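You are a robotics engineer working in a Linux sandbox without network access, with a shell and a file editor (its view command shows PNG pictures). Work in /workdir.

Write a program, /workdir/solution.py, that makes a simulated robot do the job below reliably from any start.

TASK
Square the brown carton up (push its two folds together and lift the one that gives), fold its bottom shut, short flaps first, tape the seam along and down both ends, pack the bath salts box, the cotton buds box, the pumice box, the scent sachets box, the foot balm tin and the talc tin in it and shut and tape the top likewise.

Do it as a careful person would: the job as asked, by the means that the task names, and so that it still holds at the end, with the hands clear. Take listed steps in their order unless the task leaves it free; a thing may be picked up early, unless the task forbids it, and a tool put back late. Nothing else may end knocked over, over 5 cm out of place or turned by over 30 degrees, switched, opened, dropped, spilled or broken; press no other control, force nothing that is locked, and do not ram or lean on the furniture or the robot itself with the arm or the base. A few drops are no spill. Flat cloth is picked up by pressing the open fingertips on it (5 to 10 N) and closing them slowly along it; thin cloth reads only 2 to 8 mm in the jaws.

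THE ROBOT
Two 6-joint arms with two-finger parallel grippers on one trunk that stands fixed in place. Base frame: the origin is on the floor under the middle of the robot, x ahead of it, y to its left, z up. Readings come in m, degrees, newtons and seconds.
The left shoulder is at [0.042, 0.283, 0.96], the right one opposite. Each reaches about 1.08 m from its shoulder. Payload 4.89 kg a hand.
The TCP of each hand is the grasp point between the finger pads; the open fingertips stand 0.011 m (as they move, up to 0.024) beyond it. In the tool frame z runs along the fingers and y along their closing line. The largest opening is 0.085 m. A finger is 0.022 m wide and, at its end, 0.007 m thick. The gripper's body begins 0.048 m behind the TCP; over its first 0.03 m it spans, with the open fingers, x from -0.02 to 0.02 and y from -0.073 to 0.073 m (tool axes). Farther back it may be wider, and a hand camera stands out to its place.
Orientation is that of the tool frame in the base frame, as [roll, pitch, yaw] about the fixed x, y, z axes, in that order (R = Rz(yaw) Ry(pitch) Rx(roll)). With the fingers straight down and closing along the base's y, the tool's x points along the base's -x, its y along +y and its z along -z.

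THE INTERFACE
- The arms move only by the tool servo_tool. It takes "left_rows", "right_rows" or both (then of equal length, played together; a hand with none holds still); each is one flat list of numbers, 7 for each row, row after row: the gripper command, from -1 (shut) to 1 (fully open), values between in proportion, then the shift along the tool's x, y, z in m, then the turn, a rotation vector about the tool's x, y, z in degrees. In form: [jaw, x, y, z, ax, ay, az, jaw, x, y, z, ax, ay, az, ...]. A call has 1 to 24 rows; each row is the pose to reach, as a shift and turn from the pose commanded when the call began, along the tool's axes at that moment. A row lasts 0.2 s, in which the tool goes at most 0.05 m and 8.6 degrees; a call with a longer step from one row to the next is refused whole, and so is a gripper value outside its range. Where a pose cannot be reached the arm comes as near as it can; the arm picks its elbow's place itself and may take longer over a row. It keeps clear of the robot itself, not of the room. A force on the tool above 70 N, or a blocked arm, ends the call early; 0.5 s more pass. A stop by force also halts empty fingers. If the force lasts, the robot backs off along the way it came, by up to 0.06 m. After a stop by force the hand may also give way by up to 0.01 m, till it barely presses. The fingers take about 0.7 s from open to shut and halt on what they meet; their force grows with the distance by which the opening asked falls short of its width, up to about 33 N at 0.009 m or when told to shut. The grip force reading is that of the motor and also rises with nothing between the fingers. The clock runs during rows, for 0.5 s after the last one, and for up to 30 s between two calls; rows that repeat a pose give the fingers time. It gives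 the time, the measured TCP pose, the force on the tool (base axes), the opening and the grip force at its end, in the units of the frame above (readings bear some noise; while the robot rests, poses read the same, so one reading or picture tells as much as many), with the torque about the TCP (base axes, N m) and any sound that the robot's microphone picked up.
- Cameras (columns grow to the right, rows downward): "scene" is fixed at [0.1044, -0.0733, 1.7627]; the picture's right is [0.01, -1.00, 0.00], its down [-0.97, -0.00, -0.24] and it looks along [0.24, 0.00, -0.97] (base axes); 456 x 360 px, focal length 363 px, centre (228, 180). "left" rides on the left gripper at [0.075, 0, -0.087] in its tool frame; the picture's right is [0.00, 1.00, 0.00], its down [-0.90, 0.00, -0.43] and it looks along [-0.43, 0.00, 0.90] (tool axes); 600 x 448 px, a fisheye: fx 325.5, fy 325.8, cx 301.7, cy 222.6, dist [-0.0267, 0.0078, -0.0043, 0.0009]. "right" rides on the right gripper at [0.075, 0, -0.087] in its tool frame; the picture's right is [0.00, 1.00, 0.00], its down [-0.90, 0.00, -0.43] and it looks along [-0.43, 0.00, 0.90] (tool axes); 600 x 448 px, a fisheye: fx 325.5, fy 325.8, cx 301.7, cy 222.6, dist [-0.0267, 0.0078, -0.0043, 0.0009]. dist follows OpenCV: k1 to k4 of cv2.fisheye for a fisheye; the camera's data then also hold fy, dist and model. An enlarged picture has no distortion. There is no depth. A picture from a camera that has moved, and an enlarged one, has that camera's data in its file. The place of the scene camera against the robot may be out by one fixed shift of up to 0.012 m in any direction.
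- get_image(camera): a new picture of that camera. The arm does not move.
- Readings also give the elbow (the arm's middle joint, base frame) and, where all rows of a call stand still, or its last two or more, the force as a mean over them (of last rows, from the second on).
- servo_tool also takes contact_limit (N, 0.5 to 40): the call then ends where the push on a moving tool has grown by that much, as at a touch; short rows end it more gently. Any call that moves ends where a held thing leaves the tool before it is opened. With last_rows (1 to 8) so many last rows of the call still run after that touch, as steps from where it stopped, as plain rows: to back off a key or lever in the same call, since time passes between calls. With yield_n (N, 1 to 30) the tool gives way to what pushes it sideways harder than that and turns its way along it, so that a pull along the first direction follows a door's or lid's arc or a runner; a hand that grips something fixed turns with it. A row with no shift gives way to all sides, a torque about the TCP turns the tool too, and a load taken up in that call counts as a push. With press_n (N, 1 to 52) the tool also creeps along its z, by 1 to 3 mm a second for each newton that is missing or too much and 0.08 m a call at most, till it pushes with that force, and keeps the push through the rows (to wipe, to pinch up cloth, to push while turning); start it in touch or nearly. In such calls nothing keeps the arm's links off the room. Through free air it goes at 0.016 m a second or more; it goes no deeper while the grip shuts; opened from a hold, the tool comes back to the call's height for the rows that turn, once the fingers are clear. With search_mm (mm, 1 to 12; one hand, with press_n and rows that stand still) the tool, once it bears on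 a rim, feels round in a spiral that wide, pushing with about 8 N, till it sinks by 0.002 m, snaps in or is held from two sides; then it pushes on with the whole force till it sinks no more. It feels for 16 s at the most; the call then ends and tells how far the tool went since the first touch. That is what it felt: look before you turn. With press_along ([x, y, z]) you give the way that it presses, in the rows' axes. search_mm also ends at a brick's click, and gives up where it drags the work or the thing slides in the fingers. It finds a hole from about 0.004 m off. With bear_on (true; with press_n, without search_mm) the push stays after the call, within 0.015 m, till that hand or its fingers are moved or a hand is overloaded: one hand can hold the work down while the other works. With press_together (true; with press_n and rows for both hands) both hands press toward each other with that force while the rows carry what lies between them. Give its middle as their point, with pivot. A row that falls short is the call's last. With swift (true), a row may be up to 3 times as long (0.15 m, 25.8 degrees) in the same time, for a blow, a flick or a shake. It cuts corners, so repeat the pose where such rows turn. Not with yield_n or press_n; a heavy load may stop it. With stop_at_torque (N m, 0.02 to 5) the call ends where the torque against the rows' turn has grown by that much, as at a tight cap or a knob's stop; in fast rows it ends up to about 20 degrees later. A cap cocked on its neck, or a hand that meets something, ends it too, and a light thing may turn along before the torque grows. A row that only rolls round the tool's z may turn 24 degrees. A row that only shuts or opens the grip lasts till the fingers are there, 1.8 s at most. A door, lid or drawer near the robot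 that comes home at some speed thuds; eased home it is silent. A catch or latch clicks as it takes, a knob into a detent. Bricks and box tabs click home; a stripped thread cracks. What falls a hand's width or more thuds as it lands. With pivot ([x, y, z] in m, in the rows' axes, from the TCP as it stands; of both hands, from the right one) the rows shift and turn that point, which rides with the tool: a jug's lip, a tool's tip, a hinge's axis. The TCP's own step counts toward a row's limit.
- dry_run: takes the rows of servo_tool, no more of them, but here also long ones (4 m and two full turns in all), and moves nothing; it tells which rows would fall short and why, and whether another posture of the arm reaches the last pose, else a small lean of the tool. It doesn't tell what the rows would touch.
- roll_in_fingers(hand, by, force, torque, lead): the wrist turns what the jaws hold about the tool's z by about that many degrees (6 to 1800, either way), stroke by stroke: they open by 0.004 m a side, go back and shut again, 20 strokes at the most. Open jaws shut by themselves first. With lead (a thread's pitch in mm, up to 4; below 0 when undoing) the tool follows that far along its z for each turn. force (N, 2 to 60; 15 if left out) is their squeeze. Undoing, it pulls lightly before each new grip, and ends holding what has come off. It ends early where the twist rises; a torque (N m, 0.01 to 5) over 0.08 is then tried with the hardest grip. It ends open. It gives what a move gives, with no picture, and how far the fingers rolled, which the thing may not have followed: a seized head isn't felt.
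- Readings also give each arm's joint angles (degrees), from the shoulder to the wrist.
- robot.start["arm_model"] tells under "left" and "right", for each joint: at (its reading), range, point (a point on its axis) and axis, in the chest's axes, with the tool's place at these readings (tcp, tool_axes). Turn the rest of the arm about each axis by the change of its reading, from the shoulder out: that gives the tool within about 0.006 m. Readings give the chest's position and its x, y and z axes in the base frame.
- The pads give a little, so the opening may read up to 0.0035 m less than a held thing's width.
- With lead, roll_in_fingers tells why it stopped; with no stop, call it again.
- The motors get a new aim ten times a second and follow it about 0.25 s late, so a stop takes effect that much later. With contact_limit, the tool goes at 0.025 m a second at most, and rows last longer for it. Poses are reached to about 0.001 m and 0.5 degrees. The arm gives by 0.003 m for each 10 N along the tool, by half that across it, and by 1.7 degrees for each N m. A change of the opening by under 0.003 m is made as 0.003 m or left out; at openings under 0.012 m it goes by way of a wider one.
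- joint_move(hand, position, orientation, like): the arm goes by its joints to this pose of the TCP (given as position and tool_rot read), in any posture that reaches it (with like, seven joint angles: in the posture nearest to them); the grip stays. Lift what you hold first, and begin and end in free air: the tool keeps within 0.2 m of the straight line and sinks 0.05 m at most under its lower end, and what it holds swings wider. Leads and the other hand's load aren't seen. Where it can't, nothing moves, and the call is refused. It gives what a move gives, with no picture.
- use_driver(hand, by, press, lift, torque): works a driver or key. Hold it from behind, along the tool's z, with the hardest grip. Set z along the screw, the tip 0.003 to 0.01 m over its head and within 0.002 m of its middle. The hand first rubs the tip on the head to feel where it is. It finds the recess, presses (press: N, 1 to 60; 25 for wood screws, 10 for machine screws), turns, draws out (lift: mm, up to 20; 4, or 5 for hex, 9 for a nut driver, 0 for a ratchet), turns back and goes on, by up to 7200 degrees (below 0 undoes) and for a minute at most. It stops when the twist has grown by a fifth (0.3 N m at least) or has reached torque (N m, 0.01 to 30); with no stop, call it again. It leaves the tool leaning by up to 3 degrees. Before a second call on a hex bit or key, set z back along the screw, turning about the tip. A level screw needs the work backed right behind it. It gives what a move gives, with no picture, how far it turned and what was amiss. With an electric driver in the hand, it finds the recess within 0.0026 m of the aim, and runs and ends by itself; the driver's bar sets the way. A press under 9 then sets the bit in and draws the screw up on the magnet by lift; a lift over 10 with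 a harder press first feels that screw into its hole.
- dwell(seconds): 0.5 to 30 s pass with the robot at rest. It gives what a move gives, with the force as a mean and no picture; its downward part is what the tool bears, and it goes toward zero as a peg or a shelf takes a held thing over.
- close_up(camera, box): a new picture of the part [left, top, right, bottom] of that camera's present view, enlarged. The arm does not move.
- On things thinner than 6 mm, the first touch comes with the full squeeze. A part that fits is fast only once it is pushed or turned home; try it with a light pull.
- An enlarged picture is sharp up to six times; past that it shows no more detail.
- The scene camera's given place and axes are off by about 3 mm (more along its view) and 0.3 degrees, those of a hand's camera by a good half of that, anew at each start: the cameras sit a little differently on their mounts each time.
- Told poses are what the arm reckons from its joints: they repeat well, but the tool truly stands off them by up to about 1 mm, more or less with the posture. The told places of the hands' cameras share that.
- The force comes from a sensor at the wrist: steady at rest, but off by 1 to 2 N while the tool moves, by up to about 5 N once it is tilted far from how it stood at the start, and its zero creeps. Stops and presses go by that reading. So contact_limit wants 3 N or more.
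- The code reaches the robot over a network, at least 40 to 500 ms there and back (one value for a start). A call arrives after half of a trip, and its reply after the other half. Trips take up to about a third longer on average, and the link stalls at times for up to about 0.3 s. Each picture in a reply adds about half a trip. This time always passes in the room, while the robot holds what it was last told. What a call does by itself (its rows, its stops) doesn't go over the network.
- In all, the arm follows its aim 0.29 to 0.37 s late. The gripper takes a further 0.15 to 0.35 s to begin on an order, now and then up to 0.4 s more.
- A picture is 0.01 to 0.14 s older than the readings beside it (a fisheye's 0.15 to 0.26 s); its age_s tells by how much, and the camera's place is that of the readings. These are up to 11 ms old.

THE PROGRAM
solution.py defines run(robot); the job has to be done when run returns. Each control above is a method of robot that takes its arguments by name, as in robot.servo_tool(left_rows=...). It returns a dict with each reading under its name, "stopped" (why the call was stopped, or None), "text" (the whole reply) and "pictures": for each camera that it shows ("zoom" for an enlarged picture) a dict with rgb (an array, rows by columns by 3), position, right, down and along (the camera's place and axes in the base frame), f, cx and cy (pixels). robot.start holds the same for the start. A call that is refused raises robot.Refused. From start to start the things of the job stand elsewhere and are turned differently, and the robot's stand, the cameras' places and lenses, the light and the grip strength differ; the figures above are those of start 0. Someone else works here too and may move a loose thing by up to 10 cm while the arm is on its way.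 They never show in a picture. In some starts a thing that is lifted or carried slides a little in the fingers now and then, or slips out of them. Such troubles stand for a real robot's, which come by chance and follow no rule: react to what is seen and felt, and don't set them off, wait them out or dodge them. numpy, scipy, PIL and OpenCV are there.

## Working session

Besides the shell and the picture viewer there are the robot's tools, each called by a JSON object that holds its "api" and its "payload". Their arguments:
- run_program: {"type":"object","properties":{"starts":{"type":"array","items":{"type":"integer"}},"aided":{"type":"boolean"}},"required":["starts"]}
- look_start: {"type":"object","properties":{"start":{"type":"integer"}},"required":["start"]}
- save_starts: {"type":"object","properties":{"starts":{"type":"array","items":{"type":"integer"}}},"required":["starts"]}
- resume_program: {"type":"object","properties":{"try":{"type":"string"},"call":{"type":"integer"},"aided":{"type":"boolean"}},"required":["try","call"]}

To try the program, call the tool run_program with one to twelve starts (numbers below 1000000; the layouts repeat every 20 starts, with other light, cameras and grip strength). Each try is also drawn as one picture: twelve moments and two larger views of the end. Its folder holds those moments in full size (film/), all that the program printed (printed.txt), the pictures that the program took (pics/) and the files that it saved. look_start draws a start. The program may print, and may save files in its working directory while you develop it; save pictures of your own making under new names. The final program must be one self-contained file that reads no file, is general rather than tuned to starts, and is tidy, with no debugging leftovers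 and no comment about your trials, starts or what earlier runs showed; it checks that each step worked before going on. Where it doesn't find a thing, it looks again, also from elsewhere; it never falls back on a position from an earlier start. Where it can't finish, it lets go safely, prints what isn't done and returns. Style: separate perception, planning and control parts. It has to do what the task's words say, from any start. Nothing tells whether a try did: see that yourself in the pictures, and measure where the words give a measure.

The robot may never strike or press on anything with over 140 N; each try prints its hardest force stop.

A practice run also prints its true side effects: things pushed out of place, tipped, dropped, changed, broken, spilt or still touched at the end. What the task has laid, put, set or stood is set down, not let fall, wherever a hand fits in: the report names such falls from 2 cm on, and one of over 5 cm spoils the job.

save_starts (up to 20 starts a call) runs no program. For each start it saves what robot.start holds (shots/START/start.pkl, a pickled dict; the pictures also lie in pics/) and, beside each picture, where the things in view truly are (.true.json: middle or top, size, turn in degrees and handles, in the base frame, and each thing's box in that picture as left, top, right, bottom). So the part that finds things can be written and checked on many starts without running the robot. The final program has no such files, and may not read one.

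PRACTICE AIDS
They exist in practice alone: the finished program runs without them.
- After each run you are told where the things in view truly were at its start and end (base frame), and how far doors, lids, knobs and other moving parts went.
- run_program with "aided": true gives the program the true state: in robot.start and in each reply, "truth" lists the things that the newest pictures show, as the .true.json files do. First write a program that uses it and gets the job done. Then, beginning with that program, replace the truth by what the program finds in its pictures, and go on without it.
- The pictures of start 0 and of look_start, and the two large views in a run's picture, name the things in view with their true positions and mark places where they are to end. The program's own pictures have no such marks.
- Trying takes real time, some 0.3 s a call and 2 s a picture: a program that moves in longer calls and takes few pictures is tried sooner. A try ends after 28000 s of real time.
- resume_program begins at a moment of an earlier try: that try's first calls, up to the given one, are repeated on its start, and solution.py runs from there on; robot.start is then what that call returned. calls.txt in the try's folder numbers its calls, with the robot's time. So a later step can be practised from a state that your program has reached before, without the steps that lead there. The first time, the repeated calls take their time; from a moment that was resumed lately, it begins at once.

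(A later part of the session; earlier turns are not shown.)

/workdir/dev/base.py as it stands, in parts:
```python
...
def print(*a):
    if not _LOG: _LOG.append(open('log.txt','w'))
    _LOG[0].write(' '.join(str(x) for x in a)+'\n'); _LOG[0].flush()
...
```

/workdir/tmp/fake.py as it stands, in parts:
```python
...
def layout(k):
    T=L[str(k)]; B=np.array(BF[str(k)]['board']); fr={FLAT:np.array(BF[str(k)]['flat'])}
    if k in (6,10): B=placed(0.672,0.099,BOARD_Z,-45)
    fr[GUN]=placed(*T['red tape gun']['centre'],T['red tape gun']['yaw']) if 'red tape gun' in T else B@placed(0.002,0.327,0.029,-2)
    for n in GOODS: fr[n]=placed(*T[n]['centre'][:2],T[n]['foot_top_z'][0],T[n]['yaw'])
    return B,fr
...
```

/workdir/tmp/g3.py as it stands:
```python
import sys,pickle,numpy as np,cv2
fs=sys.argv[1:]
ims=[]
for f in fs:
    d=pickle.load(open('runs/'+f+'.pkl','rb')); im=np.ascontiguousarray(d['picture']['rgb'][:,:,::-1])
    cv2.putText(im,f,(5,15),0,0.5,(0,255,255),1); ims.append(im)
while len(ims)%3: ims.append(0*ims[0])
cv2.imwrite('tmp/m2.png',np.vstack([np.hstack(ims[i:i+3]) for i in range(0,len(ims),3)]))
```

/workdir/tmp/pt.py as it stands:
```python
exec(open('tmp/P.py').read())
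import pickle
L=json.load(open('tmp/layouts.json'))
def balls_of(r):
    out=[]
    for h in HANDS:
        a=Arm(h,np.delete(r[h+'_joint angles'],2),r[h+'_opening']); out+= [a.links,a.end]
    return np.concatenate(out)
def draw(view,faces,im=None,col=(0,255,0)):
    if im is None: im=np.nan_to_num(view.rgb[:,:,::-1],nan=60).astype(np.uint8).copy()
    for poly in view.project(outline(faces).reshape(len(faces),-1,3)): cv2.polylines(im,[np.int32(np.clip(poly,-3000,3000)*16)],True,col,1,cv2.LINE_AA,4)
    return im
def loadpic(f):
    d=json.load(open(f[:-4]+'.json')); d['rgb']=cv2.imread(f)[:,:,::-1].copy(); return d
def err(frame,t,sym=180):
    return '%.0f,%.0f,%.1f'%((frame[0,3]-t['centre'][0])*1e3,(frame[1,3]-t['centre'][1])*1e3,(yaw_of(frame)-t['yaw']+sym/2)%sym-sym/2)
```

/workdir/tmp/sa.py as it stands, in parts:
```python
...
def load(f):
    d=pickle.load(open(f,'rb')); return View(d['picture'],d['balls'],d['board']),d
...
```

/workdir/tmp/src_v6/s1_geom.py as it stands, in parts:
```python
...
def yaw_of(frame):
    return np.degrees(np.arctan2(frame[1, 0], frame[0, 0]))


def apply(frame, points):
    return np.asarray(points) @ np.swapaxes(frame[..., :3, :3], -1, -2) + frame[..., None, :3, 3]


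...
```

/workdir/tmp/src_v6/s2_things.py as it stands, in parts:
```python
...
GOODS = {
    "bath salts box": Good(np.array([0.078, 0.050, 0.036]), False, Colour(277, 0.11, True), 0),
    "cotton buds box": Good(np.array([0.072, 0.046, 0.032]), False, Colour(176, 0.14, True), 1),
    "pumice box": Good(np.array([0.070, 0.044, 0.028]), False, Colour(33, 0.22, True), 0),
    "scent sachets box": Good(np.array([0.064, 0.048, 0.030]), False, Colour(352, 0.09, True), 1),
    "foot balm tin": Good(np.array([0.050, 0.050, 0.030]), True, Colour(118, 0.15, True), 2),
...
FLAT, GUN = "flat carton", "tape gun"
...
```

{"api": "run_program", "payload": {"starts": [1,4,6,8], "aided": true}}

```text
start 1: the program ran to its end; ended at 499 s after 204 calls; force stops 0; side effects: none; picture: runs/046_start1/film.png
truly, at the start (base frame, m): brown carton middle [0.446, 0.26, 0.75], turned -102.0 degrees; bath salts box middle [0.575, -0.178, 0.766], turned 7.0 degrees; brown carton inside top [0.402, 0.269, 0.826], turned -102.0 degrees; cotton buds box middle [0.588, -0.09, 0.764], turned -13.0 degrees; pumice box middle [0.469, -0.166, 0.762], turned -143.0 degrees; scent sachets box middle [0.416, -0.062, 0.763], turned -156.0 degrees; foot balm tin middle [0.3, -0.179, 0.763], turned -42.0 degrees; talc tin middle [0.314, -0.077, 0.767], turned -19.0 degrees; brown carton left top flap middle [0.536, 0.278, 0.756], turned to 0.0 degrees (shut 90.0, open 0.0); red tape gun middle [0.457, 0.522, 0.777], turned -2.0 degrees; brown carton front top flap middle [0.533, 0.242, 0.75], turned to 0.0 degrees (shut 90.0, open 0.0); brown carton left wall middle [0.453, 0.295, 0.756], turned to 2.0 degrees (shut 90.0, open 0.0); carton leaflet middle [0.768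, 0.107, 0.873], turned -87.0 degrees; brown carton left bottom flap middle [0.37, 0.312, 0.756], turned to 0.0 degrees (shut 90.0, open 0.0); packing board middle [0.455, 0.195, 0.744], turned -90.0 degrees; brown carton right top flap middle [0.492, 0.062, 0.752], turned to -0.0 degrees (shut 90.0, open 0.0)
truly, at the end (base frame, m): brown carton middle [0.463, 0.222, 0.75], turned -125.0 degrees; bath salts box middle [0.575, -0.178, 0.766], turned 7.0 degrees; brown carton inside top [0.426, 0.247, 0.826], turned -125.0 degrees; cotton buds box middle [0.588, -0.09, 0.764], turned -13.0 degrees; pumice box middle [0.469, -0.166, 0.762], turned -143.0 degrees; scent sachets box middle [0.503, -0.059, 0.763], turned -157.0 degrees; foot balm tin middle [0.3, -0.179, 0.763], turned -42.0 degrees; talc tin middle [0.314, -0.077, 0.767], turned -19.0 degrees; red tape gun middle [0.403, 0.45, 0.797], turned -34.0 degrees; brown carton left bottom flap middle [0.426, 0.318, 0.806], turned to 1.0 degrees (shut 90.0, open 0.0); brown carton left wall middle [0.496, 0.27, 0.807], turned to 45.5 degrees (shut 90.0, open 0.0); brown carton left top flap middle [0.565, 0.221, 0.806], turned to 1.5 degrees (shut 90.0, open 0.0); brown carton front bottom flap middle [0.39, 0.272, 0.75], turned to 0.0 degrees (shut 90.0, open 0.0)
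truly, parts that move: brown carton left top flap turns from 90 (shut) to 0 (open) degrees: 0 at the start, 0 to 1.5 on the way, 1.5 at the end; brown carton front top flap turns from 90 (shut) to 0 (open) degrees: 0 at the start, 0 to 0 on the way, 0 at the end; brown carton left wall turns from 90 (shut) to 0 (open) degrees: 2 at the start, 2 to 126.8 on the way, 45.5 at the end; brown carton left bottom flap turns from 90 (shut) to 0 (open) degrees: 0 at the start, 0 to 1 on the way, 1 at the end; brown carton right top flap turns from 90 (shut) to 0 (open) degrees: -0 at the start, -0 to -0 on the way, -0 at the end; brown carton front bottom flap turns from 90 (shut) to 0 (open) degrees: 0 at the start, 0 to 0 on the way, 0 at the end; brown carton right wall turns from 90 (shut) to 0 (open) degrees: 2 at the start, 2 to 126.8 on the way, 45.5 at the end; brown carton right bottom flap turns from 90 (shut) to 0 (open) degrees: -0 at the start, -0 to -0 on the way, -0 at the end

start 4: the program ran to its end; ended at 518 s after 220 calls; force stops 0; side effects: none; picture: runs/046_start4/film.png
truly, at the start (base frame, m): brown carton middle [0.545, 0.26, 0.75], turned -90.0 degrees; bath salts box middle [0.421, -0.182, 0.766], turned -122.0 degrees; brown carton inside top [0.5, 0.26, 0.826], turned -90.0 degrees; cotton buds box middle [0.66, -0.063, 0.764], turned -90.0 degrees; pumice box middle [0.752, -0.21, 0.759], turned 4.0 degrees; scent sachets box middle [0.575, -0.073, 0.763], turned -54.0 degrees; foot balm tin middle [0.536, -0.159, 0.763], turned 0.0 degrees; talc tin middle [0.421, -0.085, 0.767], turned -34.0 degrees; red tape gun middle [0.557, 0.522, 0.777], turned -2.0 degrees; brown carton left top flap middle [0.63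, 0.295, 0.756], turned to 0.0 degrees (shut 90.0, open 0.0); brown carton left wall middle [0.545, 0.295, 0.756], turned to 2.0 degrees (shut 90.0, open 0.0); brown carton front top flap middle [0.634, 0.26, 0.75], turned to 0.0 degrees (shut 90.0, open 0.0); brown carton left bottom flap middle [0.46, 0.295, 0.756], turned to 0.0 degrees (shut 90.0, open 0.0); brown carton right wall middle [0.545, 0.075, 0.752], turned to 2.0 degrees (shut 90.0, open 0.0); brown carton right top flap middle [0.63, 0.075, 0.752], turned to -0.0 degrees (shut 90.0, open 0.0); brown carton right bottom flap middle [0.46, 0.075, 0.752], turned to -0.0 degrees (shut 90.0, open 0.0)
truly, at the end (base frame, m): brown carton middle [0.518, 0.254, 0.75], turned -87.0 degrees; bath salts box middle [0.421, -0.182, 0.766], turned -122.0 degrees; cotton buds box middle [0.66, -0.063, 0.764], turned -90.0 degrees; pumice box middle [0.752, -0.21, 0.759], turned 4.0 degrees; scent sachets box middle [0.575, -0.073, 0.763], turned -54.0 degrees; foot balm tin middle [0.536, -0.159, 0.763], turned 0.0 degrees; talc tin middle [0.421, -0.085, 0.767], turned -34.0 degrees; red tape gun middle [0.625, 0.514, 0.835], turned 21.0 degrees; brown carton left top flap middle [0.599, 0.335, 0.819], turned to 1.6 degrees (shut 90.0, open 0.0); brown carton left wall middle [0.514, 0.331, 0.82], turned to 63.2 degrees (shut 90.0, open 0.0); brown carton back top flap middle [0.611, 0.191, 0.888], turned to 0.0 degrees (shut 90.0, open 0.0); brown carton left bottom flap middle [0.429, 0.326, 0.819], turned to 0.0 degrees (shut 90.0, open 0.0); brown carton back wall middle [0.522, 0.186, 0.888], turned to 116.8 degrees (shut 90.0, open 0.0); brown carton front top flap middle [0.607, 0.259, 0.75], turned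 to -0.4 degrees (shut 90.0, open 0.0); brown carton back bottom flap middle [0.433, 0.181, 0.887], turned to 0.0 degrees (shut 90.0, open 0.0); packing board middle [0.555, 0.195, 0.744], turned -90.0 degrees
truly, parts that move: brown carton left top flap turns from 90 (shut) to 0 (open) degrees: 0 at the start, 0 to 1.6 on the way, 1.6 at the end; brown carton left wall turns from 90 (shut) to 0 (open) degrees: 2 at the start, 2 to 126.7 on the way, 63.2 at the end; brown carton front top flap turns from 90 (shut) to 0 (open) degrees: 0 at the start, -0.6 to 0.3 on the way, -0.4 at the end; brown carton left bottom flap turns from 90 (shut) to 0 (open) degrees: 0 at the start, 0 to 0 on the way, 0 at the end; brown carton right wall turns from 90 (shut) to 0 (open) degrees: 2 at the start, 2 to 126.7 on the way, 63.2 at the end; brown carton right top flap turns from 90 (shut) to 0 (open) degrees: -0 at the start, -0 to -0 on the way, -0 at the end; brown carton right bottom flap turns from 90 (shut) to 0 (open) degrees: -0 at the start, -0 to -0 on the way, -0 at the end; brown carton front bottom flap turns from 90 (shut) to 0 (open) degrees: 0 at the start, 0 to 0.3 on the way, 0.3 at the end

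start 6: the program ran to its end; ended at 494 s after 198 calls; force stops 0; side effects: none; picture: runs/046_start6/film.png
truly, at the start (base frame, m): bath salts box middle [0.469, -0.231, 0.766], turned -136.0 degrees; brown carton inside top [0.672, 0.185, 0.826], turned -136.0 degrees; cotton buds box middle [0.528, -0.156, 0.764], turned 157.0 degrees; pumice box middle [0.409, -0.111, 0.762], turned 133.0 degrees; scent sachets box middle [0.477, -0.084, 0.763], turned -136.0 degrees; foot balm tin middle [0.301, -0.061, 0.763], turned -108.0 degrees; talc tin middle [0.43, 0.003, 0.767], turned 89.0 degrees; brown carton left bottom flap middle [0.669, 0.239, 0.756], turned to 0.0 degrees (shut 90.0, open 0.0); carton leaflet middle [0.776, -0.24, 0.873], turned -136.0 degrees; brown carton front bottom flap middle [0.641, 0.217, 0.75], turned to 0.0 degrees (shut 90.0, open 0.0); brown carton left wall middle [0.728, 0.178, 0.756], turned to 2.0 degrees (shut 90.0, open 0.0); brown carton back bottom flap middle [0.533, 0.113, 0.759], turned to 0.0 degrees (shut 90.0, open 0.0); packing board middle [0.663, 0.101, 0.744], turned -136.0 degrees; brown carton back top flap middle [0.656, -0.015, 0.759], turned to 0.0 degrees (shut 90.0, open 0.0); brown carton left top flap middle [0.787, 0.116, 0.756], turned to 0.0 degrees (shut 90.0, open 0.0); brown carton right bottom flap middle [0.51, 0.086, 0.752], turned to -0.0 degrees (shut 90.0, open 0.0)
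truly, at the end (base frame, m): brown carton middle [0.711, 0.151, 0.75], turned -136.0 degrees; bath salts box middle [0.469, -0.231, 0.766], turned -136.0 degrees; cotton buds box middle [0.528, -0.156, 0.764], turned 157.0 degrees; pumice box middle [0.409, -0.111, 0.762], turned 133.0 degrees; scent sachets box middle [0.477, -0.084, 0.763], turned -136.0 degrees; foot balm tin middle [0.301, -0.061, 0.763], turned -108.0 degrees; talc tin middle [0.43, 0.003, 0.767], turned 89.0 degrees; red tape gun middle [0.971, 0.306, 0.835], turned 32.0 degrees; brown carton left wall middle [0.768, 0.207, 0.82], turned to 64.6 degrees (shut 90.0, open 0.0); brown carton left bottom flap middle [0.708, 0.268, 0.82], turned to 0.0 degrees (shut 90.0, open 0.0); brown carton left top flap middle [0.827, 0.146, 0.82], turned to 0.0 degrees (shut 90.0, open 0.0); brown carton back wall middle [0.665, 0.106, 0.889], turned to 115.4 degrees (shut 90.0, open 0.0); brown carton back bottom flap middle [0.603, 0.17, 0.889], turned to 0.0 degrees (shut 90.0, open 0.0); brown carton back top flap middle [0.728, 0.043, 0.889], turned to 0.0 degrees (shut 90.0, open 0.0); brown carton front bottom flap middle [0.649, 0.215, 0.75], turned to 0.0 degrees (shut 90.0, open 0.0); brown carton front top flap middle [0.773, 0.088, 0.75], turned to 0.0 degrees (shut 90.0, open 0.0)
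truly, parts that move: brown carton left bottom flap turns from 90 (shut) to 0 (open) degrees: 0 at the start, 0 to 0 on the way, 0 at the end; brown carton front bottom flap turns from 90 (shut) to 0 (open) degrees: 0 at the start, 0 to 0 on the way, 0 at the end; brown carton left wall turns from 90 (shut) to 0 (open) degrees: 2 at the start, 2 to 128.3 on the way, 64.6 at the end; brown carton back bottom flap turns from 90 (shut) to 0 (open) degrees: 0 at the start, 0 to 0 on the way, 0 at the end; brown carton back top flap turns from 90 (shut) to 0 (open) degrees: 0 at the start, 0 to 0 on the way, 0 at the end; brown carton left top flap turns from 90 (shut) to 0 (open) degrees: 0 at the start, 0 to 0 on the way, 0 at the end; brown carton right bottom flap turns from 90 (shut) to 0 (open) degrees: -0 at the start, -0 to -0 on the way, -0 at the end; brown carton right wall turns from 90 (shut) to 0 (open) degrees: 2 at the start, 2 to 64.6 on the way, 64.6 at the end

start 8: the program ran to its end; ended at 181 s after 83 calls; force stops 0; side effects: none; picture: runs/046_start8/film.png
truly, at the start (base frame, m): bath salts box middle [0.56, -0.175, 0.766], turned -90.0 degrees; brown carton inside top [0.4, 0.26, 0.826], turned -90.0 degrees; cotton buds box middle [0.586, -0.091, 0.764], turned -16.0 degrees; pumice box middle [0.441, -0.165, 0.762], turned -19.0 degrees; scent sachets box middle [0.443, -0.041, 0.763], turned 87.0 degrees; foot balm tin middle [0.336, -0.14, 0.763], turned -166.0 degrees; talc tin middle [0.319, -0.063, 0.767], turned 115.0 degrees; brown carton left top flap middle [0.53, 0.295, 0.756], turned to 0.0 degrees (shut 90.0, open 0.0); red tape gun middle [0.457, 0.522, 0.777], turned -2.0 degrees; brown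 carton front top flap middle [0.534, 0.26, 0.75], turned to 0.0 degrees (shut 90.0, open 0.0); brown carton left wall middle [0.445, 0.295, 0.756], turned to 2.0 degrees (shut 90.0, open 0.0); carton leaflet middle [0.745, 0.04, 0.873], turned -92.0 degrees; brown carton right top flap middle [0.53, 0.075, 0.752], turned to -0.0 degrees (shut 90.0, open 0.0); brown carton left bottom flap middle [0.36, 0.295, 0.756], turned to 0.0 degrees (shut 90.0, open 0.0); packing board middle [0.455, 0.195, 0.744], turned -90.0 degrees; brown carton right wall middle [0.445, 0.075, 0.752], turned to 2.0 degrees (shut 90.0, open 0.0)
truly, at the end (base frame, m): brown carton middle [0.418, 0.25, 0.75], turned -103.0 degrees; bath salts box middle [0.56, -0.175, 0.766], turned -90.0 degrees; cotton buds box middle [0.586, -0.091, 0.764], turned -16.0 degrees; pumice box middle [0.441, -0.165, 0.762], turned -19.0 degrees; scent sachets box middle [0.443, -0.041, 0.763], turned 87.0 degrees; foot balm tin middle [0.336, -0.14, 0.763], turned -166.0 degrees; talc tin middle [0.319, -0.063, 0.767], turned 115.0 degrees; red tape gun middle [0.496, 0.518, 0.777], turned -3.0 degrees; brown carton left wall middle [0.435, 0.323, 0.818], turned to 60.7 degrees (shut 90.0, open 0.0); brown carton left top flap middle [0.517, 0.303, 0.818], turned to 1.4 degrees (shut 90.0, open 0.0); brown carton left bottom flap middle [0.352, 0.342, 0.818], turned to 0.0 degrees (shut 90.0, open 0.0)
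truly, parts that move: brown carton left top flap turns from 90 (shut) to 0 (open) degrees: 0 at the start, 0 to 1.4 on the way, 1.4 at the end; brown carton front top flap turns from 90 (shut) to 0 (open) degrees: 0 at the start, 0 to 0 on the way, 0 at the end; brown carton left wall turns from 90 (shut) to 0 (open) degrees: 2 at the start, 2 to 127.3 on the way, 60.7 at the end; brown carton right top flap turns from 90 (shut) to 0 (open) degrees: -0 at the start, -0 to -0 on the way, -0 at the end; brown carton left bottom flap turns from 90 (shut) to 0 (open) degrees: 0 at the start, 0 to 0 on the way, 0 at the end; brown carton right wall turns from 90 (shut) to 0 (open) degrees: 2 at the start, 2 to 127.3 on the way, 60.7 at the end; brown carton back top flap turns from 90 (shut) to 0 (open) degrees: 0 at the start, 0 to 0 on the way, -0 at the end; brown carton right bottom flap turns from 90 (shut) to 0 (open) degrees: -0 at the start, -0 to -0 on the way, 0 at the end
```

```bash
cd /workdir; for s in 1 4 6 8; do echo "== $s"; awk '/STEP 2/{f=1} f' runs/046_start$s/log.txt | grep "STEP\|SETBACK\|DROPPED\|RESTORED\|SET RIGHT\|search.*tape gun\|Trace\|Error\|MSG.*lean\|gauge" | cut -c1-170 | head -22; done
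```

```text
== 1
34 88 === STEP 2
39 100 search sup 0.84 merit 2.24 up 1.00 tape gun [458.8 521.5] -1.9 err [ 1.8 -0.5] 0.1 (0.4s)
46 116 gauge du 0.0 dw 0.0 true du 2.2 dw -0.2
52 131 DROPPED gun
52 131 === STEP 3
53 131 gauge du 66.0 dw 0.0 true du 80.8 dw -114.0
63 153 search sup 0.79 merit 2.08 up 1.00 tape gun [487.8 519.7] -2.2 err [0.8 0.7] 0.8 (0.4s)
72 178 gauge du 0.0 dw 0.1 true du 3.2 dw 0.9
75 184 gauge du -1.1 dw 8.3 true du 4.4 dw -5.3
88 221 search sup 0.77 merit 2.15 up 1.00 tape gun [459.4 521. ] -2.3 err [-0.6 -1. ] -0.3 (3.4s)
88 221 RESTORED
88 221 === STEP 4
92 230 search sup 0.90 merit 2.53 up 1.00 tape gun [461.6 518.8] -2.2 err [ 1.6 -3.2] -0.2 (0.4s)
99 244 gauge du -0.0 dw -0.0 true du 1.3 dw 0.1
105 259 DROPPED gun
105 259 === STEP 5
106 259 gauge du 34.0 dw 0.0 true du 24.3 dw -161.0
116 281 search sup 0.76 merit 2.21 up 1.00 tape gun [471.7 520. ] -2.8 err [-0.3 -2. ] 0.2 (3.5s)
116 281 RESTORED
116 281 === STEP 6
120 290 search sup 0.92 merit 2.55 up 1.00 tape gun [473.5 518.4] -2.8 err [ 1.5 -3.6] 0.2 (0.4s)
127 304 gauge du 0.0 dw 0.0 true du 1.3 dw 0.4
== 4
34 85 === STEP 2
39 95 search sup 0.83 merit 2.22 up 1.00 tape gun [557.8 520.6] -2.4 err [ 0.8 -1.4] -0.4 (0.4s)
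46 110 gauge du -0.0 dw -0.0 true du 4.4 dw -1.4
52 122 SETBACK <run_path>.Setback: stopped in row 1 (left hand): the held thing left the tool; the commanded pose is now the measured one ['drop_gun', 'grip', 'play', 'pl
53 122 gauge du 30.0 dw 0.0 true du 75.1 dw -208.8
56 128 SETBACK <run_path>.Setback: stopped in row 7 (left hand): the held thing left the tool; the commanded pose is now the measured one ['empty_hands', '<lambda>', 'put
61 137 search sup 0.31 merit -0.04 up 1.00 tape gun [629.4 418.8] 123.7 err [-5.6 -7.2] -21.3 (0.3s)
65 147 search sup 0.47 merit 0.84 up 0.00 tape gun [620.8 408. ] -37.5 err [-14.2 -18. ] -2.5 (3.1s)
71 160 search sup 0.51 merit 0.71 up 0.00 tape gun [643.3 392.5] -38.3 err [  8.3 -33.5] -3.3 (3.4s)
76 174 search sup 0.88 merit 2.48 up 1.00 tape gun [633.3 421.9] -36.1 err [-1.7 -4.1] -1.1 (0.3s)
80 180 search sup 0.81 merit 2.16 up 1.00 tape gun [634.3 421.7] -35.3 err [-0.7 -4.3] -0.3 (0.4s)
95 212 gauge du -0.0 dw -0.2 true du 3.7 dw -0.5
101 227 DROPPED gun
101 227 === STEP 3
106 235 search sup 0.34 merit 0.05 up 0.00 tape gun [782.9 558.9] 16.6 err [157.9  44.9] -4.4 (3.3s)
112 247 search sup 0.40 merit 0.42 up 0.00 tape gun [621.3 514.9] 19.3 err [-3.7  0.9] -1.7 (4.3s)
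116 260 search sup 0.63 merit 0.85 up 0.00 tape gun [374.3 422.8] -160.6 err [-250.7  -91.2] -1.6 (2.8s)
125 283 search sup 0.76 merit 1.05 up 0.00 tape gun [773.4 528.1] 11.4 err [148.4  14.1] -9.6 (2.5s)
125 283 SETBACK <run_path>.Setback: the arms have no room ['set_right', 'topple', 'pick_option']
132 300 search sup 0.33 merit 0.00 up 1.00 tape gun [617.5 544.1] -105.7 err [-7.5 30.1] 53.3 (0.4s)
136 312 search sup 0.56 merit 0.31 up 0.00 tape gun [467.3 362. ] -142.4 err [-157.7 -152. ] 16.6 (2.4s)
142 322 search sup 0.40 merit 0.40 up 0.00 tape gun [627.3 517. ] 19.4 err [2.3 3. ] -1.6 (3.9s)
== 6
38 93 === STEP 2
45 113 search sup 0.91 merit 2.63 up 1.00 tape gun [898.6 326.9] -48.3 err [-0.4  0.9] -0.3 (0.4s)
52 129 gauge du -0.0 dw -0.0 true du 1.0 dw 0.0
58 146 DROPPED gun
58 146 === STEP 3
59 146 gauge du 36.0 dw 0.0 true du 37.3 dw -84.5
70 173 search sup 0.91 merit 2.50 up 1.00 tape gun [905.3 319.5] -47.1 err [0.3 0.5] -0.1 (0.4s)
70 173 RESTORED
70 173 === STEP 4
74 178 search sup 0.91 merit 2.58 up 1.00 tape gun [904.4 320.1] -47.2 err [-0.6  1.1] -0.2 (0.4s)
80 189 gauge du -0.0 dw -0.0 true du 0.9 dw 0.6
86 207 DROPPED gun
86 207 === STEP 5
91 215 search sup 0.31 merit -0.08 up 1.00 tape gun [974.3 340.5] -129.4 err [ 3.3 34.5] 18.6 (3.4s)
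97 228 search sup 0.22 merit -0.40 up -1.00 tape gun [1065.6  360.5] 28.6 err [94.6 54.5] -3.4 (4.1s)
102 243 search sup 0.39 merit 0.31 up 0.00 tape gun [966.1 313.2] 27.5 err [-4.9  7.2] -4.5 (2.8s)
109 256 search sup 0.34 merit 0.05 up 0.00 tape gun [923.6 265.9] -153.3 err [-47.4 -40.1] -5.3 (5.2s)
113 269 search sup 0.43 merit 0.44 up 0.00 tape gun [931.6 294.5] -141.2 err [-39.4 -11.5] 6.8 (3.3s)
113 269 SETBACK <run_path>.Setback: the tape gun is not to be seen ['set_right', 'locate']
116 277 search sup 0.31 merit -0.10 up 1.00 tape gun [970.8 342.5] -134.1 err [-0.2 36.5] 13.9 (0.4s)
120 288 search sup 0.29 merit -0.16 up 1.00 tape gun [974.9 341.6] -129.6 err [ 3.9 35.6] 18.4 (3.3s)
126 302 search sup 0.37 merit 0.19 up 0.00 tape gun [931.3 291.5] -128.8 err [-39.7 -14.5] 19.2 (3.9s)
== 8
33 80 === STEP 2
38 91 search sup 0.81 merit 2.10 up 1.00 tape gun [457.3 520.1] -2.5 err [ 0.3 -1.9] -0.5 (0.5s)
45 105 gauge du -0.0 dw -0.0 true du 0.6 dw -1.1
51 119 SETBACK <run_path>.Setback: stopped in row 1 (left hand): the held thing left the tool; the commanded pose is now the measured one ['drop_gun', 'grip', 'play', 'pl
52 119 gauge du -2.7 dw 7.1 true du 19.7 dw -159.5
67 147 search sup 0.86 merit 2.41 up 1.00 tape gun [496.6 517.3] -3.5 err [ 0.6 -0.7] -0.5 (0.4s)
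67 147 SETBACK <run_path>.Setback: the arms have no room ['drop_gun', 'take_gun', 'pick_option']
76 166 search sup 0.85 merit 2.47 up 1.00 tape gun [496.8 517.7] -4.1 err [ 0.8 -0.3] -1.1 (0.4s)
76 166 SETBACK <run_path>.Setback: the arms have no room ['drop_gun', 'take_gun', 'pick_option']
83 181 search sup 0.91 merit 2.52 up 1.00 tape gun [495.9 517.9] -3.1 err [-0.1 -0.1] -0.1 (0.4s)
83 181 SETBACK <run_path>.Setback: the arms have no room ['drop_gun', 'take_gun', 'pick_option']
```

```bash
cd /workdir && ls runs/046_start4/v01[01]* runs/046_start6/v009* runs/046_start1/v01[3-5]* | tr '\n' ' '; python3 - <<'E'
import pickle,glob
for r,c in (('046_start4',106),('046_start6',91),('046_start1',204)):
    f=[f for f in sorted(glob.glob(f'/workdir/runs/{r}/v*.pkl')) if int(f[-8:-4])<=c][-1]
    d=pickle.load(open(f,'rb')); print(f,[t for t in d['truth'] if 'gun' in t['name']])
E
awk '/STEP 6/{f=1} f' runs/046_start1/log.txt | grep "STEP\|SETBACK\|DROPPED\|RESTORED\|SET RIGHT\|search.*tape gun\|Trace\|Error\|MSG.*lean\|gauge" | cut -c1-170 | head -22
```

```text
runs/046_start1/v0134.pkl runs/046_start1/v0141.pkl runs/046_start1/v0142.pkl runs/046_start1/v0144.pkl runs/046_start1/v0145.pkl runs/046_start1/v0148.pkl runs/046_start1/v0150.pkl runs/046_start1/v0152.pkl runs/046_start1/v0154.pkl runs/046_start1/v0156.pkl runs/046_start1/v0157.pkl runs/046_start1/v0159.pkl runs/046_start4/v0104.pkl runs/046_start4/v0106.pkl runs/046_start4/v0108.pkl runs/046_start4/v0109.pkl runs/046_start4/v0111.pkl runs/046_start4/v0112.pkl runs/046_start4/v0114.pkl runs/046_start4/v0116.pkl runs/046_start6/v0091.pkl runs/046_start6/v0093.pkl runs/046_start6/v0094.pkl runs/046_start6/v0096.pkl runs/046_start6/v0097.pkl /workdir/runs/046_start4/v0106.pkl [{'name': 'red tape gun', 'centre': [0.625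, 0.514, 0.835], 'size': [0.307, 0.125, 0.058], 'yaw': 21.0, 'tilt': 90, 'foot_top_z': [0.679, 0.991], 'handles': [[0.579, 0.496, 0.916]]}]
/workdir/runs/046_start6/v0091.pkl []
/workdir/runs/046_start1/v0204.pkl [{'name': 'red tape gun', 'centre': [0.403, 0.45, 0.797], 'size': [0.307, 0.125, 0.058], 'yaw': -34.0, 'tilt': 90, 'foot_top_z': [0.684, 0.911], 'handles': [[0.325, 0.502, 0.78]]}]
116 281 === STEP 6
120 290 search sup 0.92 merit 2.55 up 1.00 tape gun [473.5 518.4] -2.8 err [ 1.5 -3.6] 0.2 (0.4s)
127 304 gauge du 0.0 dw 0.0 true du 1.3 dw 0.4
133 320 SETBACK <run_path>.Setback: stopped in row 2 (left hand): the held thing left the tool; the commanded pose is now the measured one ['drop_gun', 'grip', 'play', 'p
134 320 gauge du 49.0 dw 0.0 true du -36.0 dw -188.8
137 327 SETBACK <run_path>.Setback: stopped in row 8 (left hand): the held thing left the tool; the commanded pose is now the measured one ['empty_hands', '<lambda>', 'pu
150 357 search sup 0.28 merit -0.13 up 1.00 tape gun [371.8 444.5] 112.6 err [-31.2  -5.5] -33.4 (0.4s)
154 368 search sup 0.47 merit 0.65 up 0.00 tape gun [407.9 452.3] -33.7 err [4.9 2.3] 0.3 (3.4s)
160 381 search sup 0.52 merit 0.79 up 0.00 tape gun [393.9 445. ] -35.5 err [-9.1 -5. ] -1.5 (4.4s)
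165 398 search sup 0.46 merit 0.88 up 0.00 tape gun [400.5 455.1] -34.4 err [-2.5  5.1] -0.4 (3.2s)
171 410 search sup 0.56 merit 1.18 up 0.00 tape gun [403.3 455.7] -34.8 err [0.3 5.7] -0.8 (3.6s)
176 425 search sup 0.38 merit 0.22 up 0.00 tape gun [407.7 457.2] -28.9 err [4.7 7.2] 5.1 (3.3s)
176 425 SETBACK <run_path>.Setback: the tape gun is not to be seen ['set_right', 'locate']
179 434 search sup 0.32 merit -0.04 up 1.00 tape gun [367.2 441.7] 108.8 err [-35.8  -8.3] -37.2 (0.4s)
183 444 search sup 0.40 merit 0.30 up 0.00 tape gun [407.1 454.9] -31.7 err [4.1 4.9] 2.3 (3.2s)
189 456 search sup 0.50 merit 0.71 up 0.00 tape gun [392.9 444.6] -35.8 err [-10.1  -5.4] -1.8 (4.2s)
193 472 search sup 0.45 merit 0.81 up 0.00 tape gun [399.9 454.2] -35.2 err [-3.1  4.2] -1.2 (3.3s)
199 483 search sup 0.56 merit 1.18 up 0.00 tape gun [403.7 455.4] -34.8 err [0.7 5.4] -0.8 (3.5s)
204 499 search sup 0.39 merit 0.27 up 0.00 tape gun [407.7 457. ] -29.0 err [4.7 7. ] 5.0 (3.4s)
204 499 SETBACK <run_path>.Setback: the tape gun is not to be seen ['set_right', 'locate']
```

```bash
cd /workdir && python3 tmp/g3.py 046_start4/v0104 046_start4/v0106 046_start4/v0111 046_start1/v0152 046_start1/v0154 046_start1/v0159
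```

```text
(no output)
```

View /workdir/tmp/m2.png

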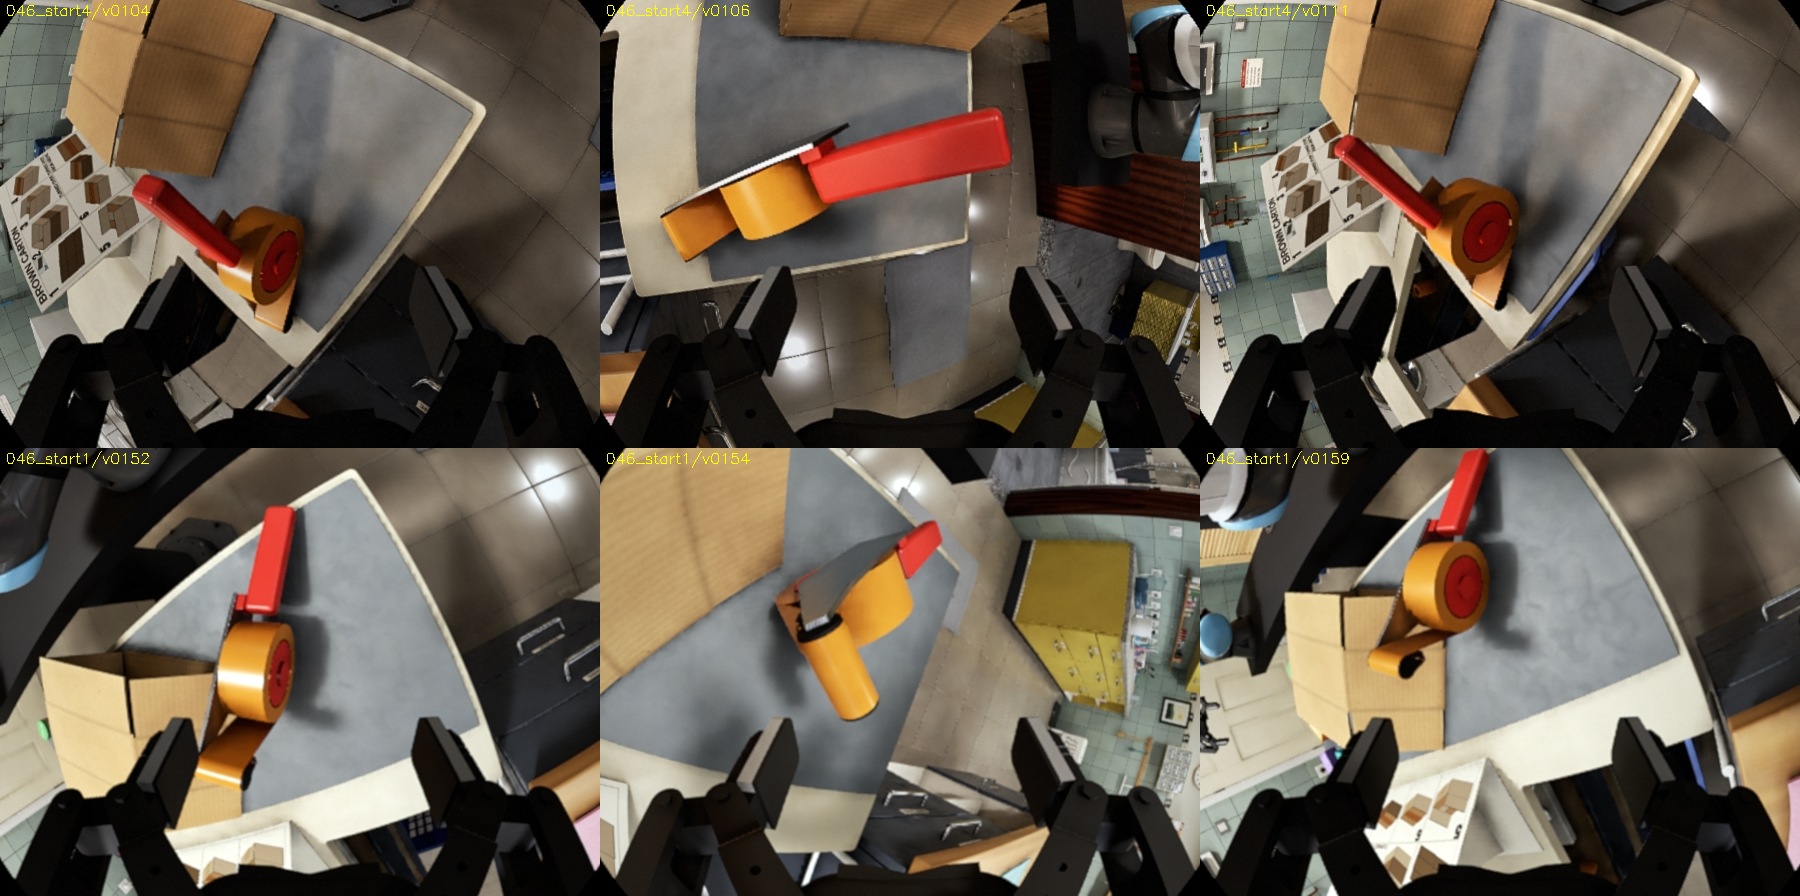

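```bash
cd /workdir && python3 - <<'E'
import pickle,glob
for r in sorted(glob.glob('runs/04[346]_*')):
    seen=[]
    for f in sorted(glob.glob(r+'/v*.pkl')):
        d=pickle.load(open(f,'rb'))
        for t in d['truth'] or []:
            if 'gun' in t['name'] and 'tape gun' in d['frames']:
                key=(t['centre'][2],t.get('tilt',0))
                if abs(key[0]-0.777)>0.003 or key[1]>5:
                    if not seen or seen[-1][1:]!=(key,t['centre'],t['yaw']): seen.append((f[-8:-4],key,t['centre'],t['yaw']))
    if seen: print(r,seen)
E
grep -n "left the tool" runs/04[34]_*/log.txt | cut -c1-120 | head -30
```

```text
runs/043_start4 [('0099', (0.827, 90), [0.756, 0.311, 0.827], -15.0)]
runs/046_start1 [('0141', (0.797, 90), [0.403, 0.45, 0.797], -34.0)]
runs/046_start4 [('0104', (0.835, 90), [0.625, 0.514, 0.835], 21.0)]
runs/046_start6 [('0089', (0.835, 90), [0.971, 0.306, 0.835], 32.0)]
runs/043_start0/log.txt:36:48 148   MSG stopped in row 3 (left hand): the held thing left the tool; the commanded pose i
runs/043_start2/log.txt:36:43 98   MSG stopped in row 3 (right hand): the held thing left the tool; the commanded pose i
runs/043_start2/log.txt:57:75 174   MSG stopped in row 5 (left hand): the held thing left the tool; the commanded pose i
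runs/043_start2/log.txt:239:298 697   MSG stopped in row 4 (left hand): the held thing left the tool; the commanded pose
runs/043_start2/log.txt:279:344 789   MSG stopped in row 7 (left hand): the held thing left the tool; the commanded pose
runs/043_start2/log.txt:280:344 789 SETBACK <run_path>.Setback: stopped in row 7 (left hand): the held thing left the to
runs/043_start2/log.txt:377:474 1082   MSG stopped in row 7 (left hand): the held thing left the tool; the commanded pos
runs/043_start2/log.txt:415:521 1184   MSG stopped in row 6 (right hand): the held thing left the tool; the commanded po
runs/043_start4/log.txt:35:47 113   MSG stopped in row 3 (right hand): the held thing left the tool; the commanded pose 
runs/043_start4/log.txt:69:95 229   MSG stopped in row 9 (left hand): the held thing left the tool; the commanded pose i
runs/043_start4/log.txt:70:95 229 SETBACK <run_path>.Setback: stopped in row 9 (left hand): the held thing left the tool
runs/043_start5/log.txt:177:217 517   MSG stopped in row 2 (right hand): the held thing left the tool; the commanded pos
runs/043_start7/log.txt:69:97 262   MSG stopped in row 5 (left hand): the held thing left the tool; the commanded pose i
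runs/044_start21/log.txt:48:61 152   MSG stopped in row 3 (right hand): the held thing left the tool; the commanded pose
runs/044_start22/log.txt:42:52 134   MSG stopped in row 4 (right hand): the held thing left the tool; the commanded pose
runs/044_start22/log.txt:137:173 412   MSG stopped in row 4 (left hand): the held thing left the tool; the commanded pos
runs/044_start28/log.txt:37:47 123   MSG stopped in row 3 (left hand): the held thing left the tool; the commanded pose 
runs/044_start28/log.txt:147:185 465   MSG stopped in row 3 (right hand): the held thing left the tool; the commanded po
runs/044_start29/log.txt:101:127 307   MSG stopped in row 5 (right hand): the held thing left the tool; the commanded po
runs/044_start3/log.txt:46:63 152   MSG stopped in row 3 (left hand): the held thing left the tool; the commanded pose i
runs/044_start3/log.txt:67:92 221   MSG stopped in row 7 (left hand): the held thing left the tool; the commanded pose i
runs/044_start31/log.txt:35:44 113   MSG stopped in row 6 (right hand): the held thing left the tool; the commanded pose
runs/044_start31/log.txt:38:47 120   MSG stopped in row 3 (left hand): the held thing left the tool; the commanded pose 
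runs/044_start31/log.txt:193:234 578   MSG stopped in row 4 (left hand): the held thing left the tool; the commanded pos
runs/044_start33/log.txt:33:40 103   MSG stopped in row 6 (left hand): the held thing left the tool; the commanded pose 
runs/044_start33/log.txt:36:43 109   MSG stopped in row 3 (right hand): the held thing left the tool; the commanded pose
runs/044_start33/log.txt:338:419 1018   MSG stopped in row 8 (left hand): the held thing left the tool; the commanded po
runs/044_start33/log.txt:339:419 1018 SETBACK <run_path>.Setback: stopped in row 8 (left hand): the held thing left the 
runs/044_start35/log.txt:35:46 119   MSG stopped in row 4 (left hand): the held thing left the tool; the commanded pose 
runs/044_start35/log.txt:48:66 178   MSG stopped in row 3 (right hand): the held thing left the tool; the commanded pose
```

```bash
cd /workdir && cat > tmp/lf.py <<'E'
exec(open('tmp/fake.py').read().split("class Fake")[0])
for k in range(20):
    B,fr=layout(k); T=L[str(k)]; t=T.get('carton leaflet'); I=np.linalg.inv(B)
    print(k,'leaflet',(np.round(apply(I,[t['centre']])[0]*1e3),t['size'],round(t['yaw']-yaw_of(B))) if t else None,'gun',np.round((I@fr[GUN])[:2,3]*1e3),round(yaw_of(I@fr[GUN])),'far goods',[np.round((I@f)[:2,3]*1e3).tolist() for n,f in fr.items() if n in GOODS and (I@f)[0,3]>0.14])
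E
python3 tmp/lf.py
```

```text
0 leaflet (array([ 319., -159.,  125.]), [0.42, 0.193, 0.265], -88) gun [  1. 327.] -2 far goods []
1 leaflet (array([313., -88., 125.]), [0.42, 0.193, 0.265], -87) gun [  2. 327.] -2 far goods []
2 leaflet (array([ 313., -175.,  125.]), [0.42, 0.193, 0.265], -97) gun [  2. 327.] -2 far goods []
3 leaflet (array([ 296., -196.,  125.]), [0.42, 0.193, 0.265], -88) gun [  2. 327.] -2 far goods []
4 leaflet None gun [  4. 336.] -2 far goods [[195.0, -397.0]]
5 leaflet (array([ 305., -147.,  125.]), [0.42, 0.193, 0.265], -97) gun [-10. 320.] -2 far goods []
6 leaflet (array([ 313., -166.,  125.]), [0.42, 0.193, 0.265], -91) gun [  2. 327.] -2 far goods []
7 leaflet (array([ 334., -210.,  125.]), [0.42, 0.193, 0.265], -91) gun [  2. 327.] -2 far goods []
8 leaflet (array([ 290., -155.,  125.]), [0.42, 0.193, 0.265], -92) gun [  2. 327.] -2 far goods []
9 leaflet (array([ 318., -142.,  125.]), [0.42, 0.193, 0.265], -97) gun [ 13. 325.] -2 far goods [[148.0, -387.0]]
10 leaflet (array([ 333., -161.,  125.]), [0.42, 0.193, 0.265], -87) gun [  2. 327.] -2 far goods []
11 leaflet None gun [  8. 344.] -3 far goods [[142.0, -259.0]]
12 leaflet (array([ 340., -138.,  125.]), [0.42, 0.193, 0.265], -88) gun [ 14. 328.] -2 far goods [[145.0, -240.0]]
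13 leaflet (array([ 332., -125.,  125.]), [0.42, 0.193, 0.265], -86) gun [  0. 332.] -3 far goods []
14 leaflet (array([ 332., -186.,  125.]), [0.42, 0.193, 0.265], -92) gun [  1. 327.] -2 far goods []
15 leaflet None gun [  2. 327.] -2 far goods []
16 leaflet None gun [  2. 327.] -2 far goods []
17 leaflet (array([ 333., -177.,  125.]), [0.42, 0.193, 0.265], -88) gun [  3. 327.] -2 far goods []
18 leaflet (array([ 323., -133.,  125.]), [0.42, 0.193, 0.265], -85) gun [  3. 327.] -2 far goods []
19 leaflet (array([ 303., -155.,  125.]), [0.42, 0.193, 0.265], -87) gun [  2. 327.] -2 far goods []
```

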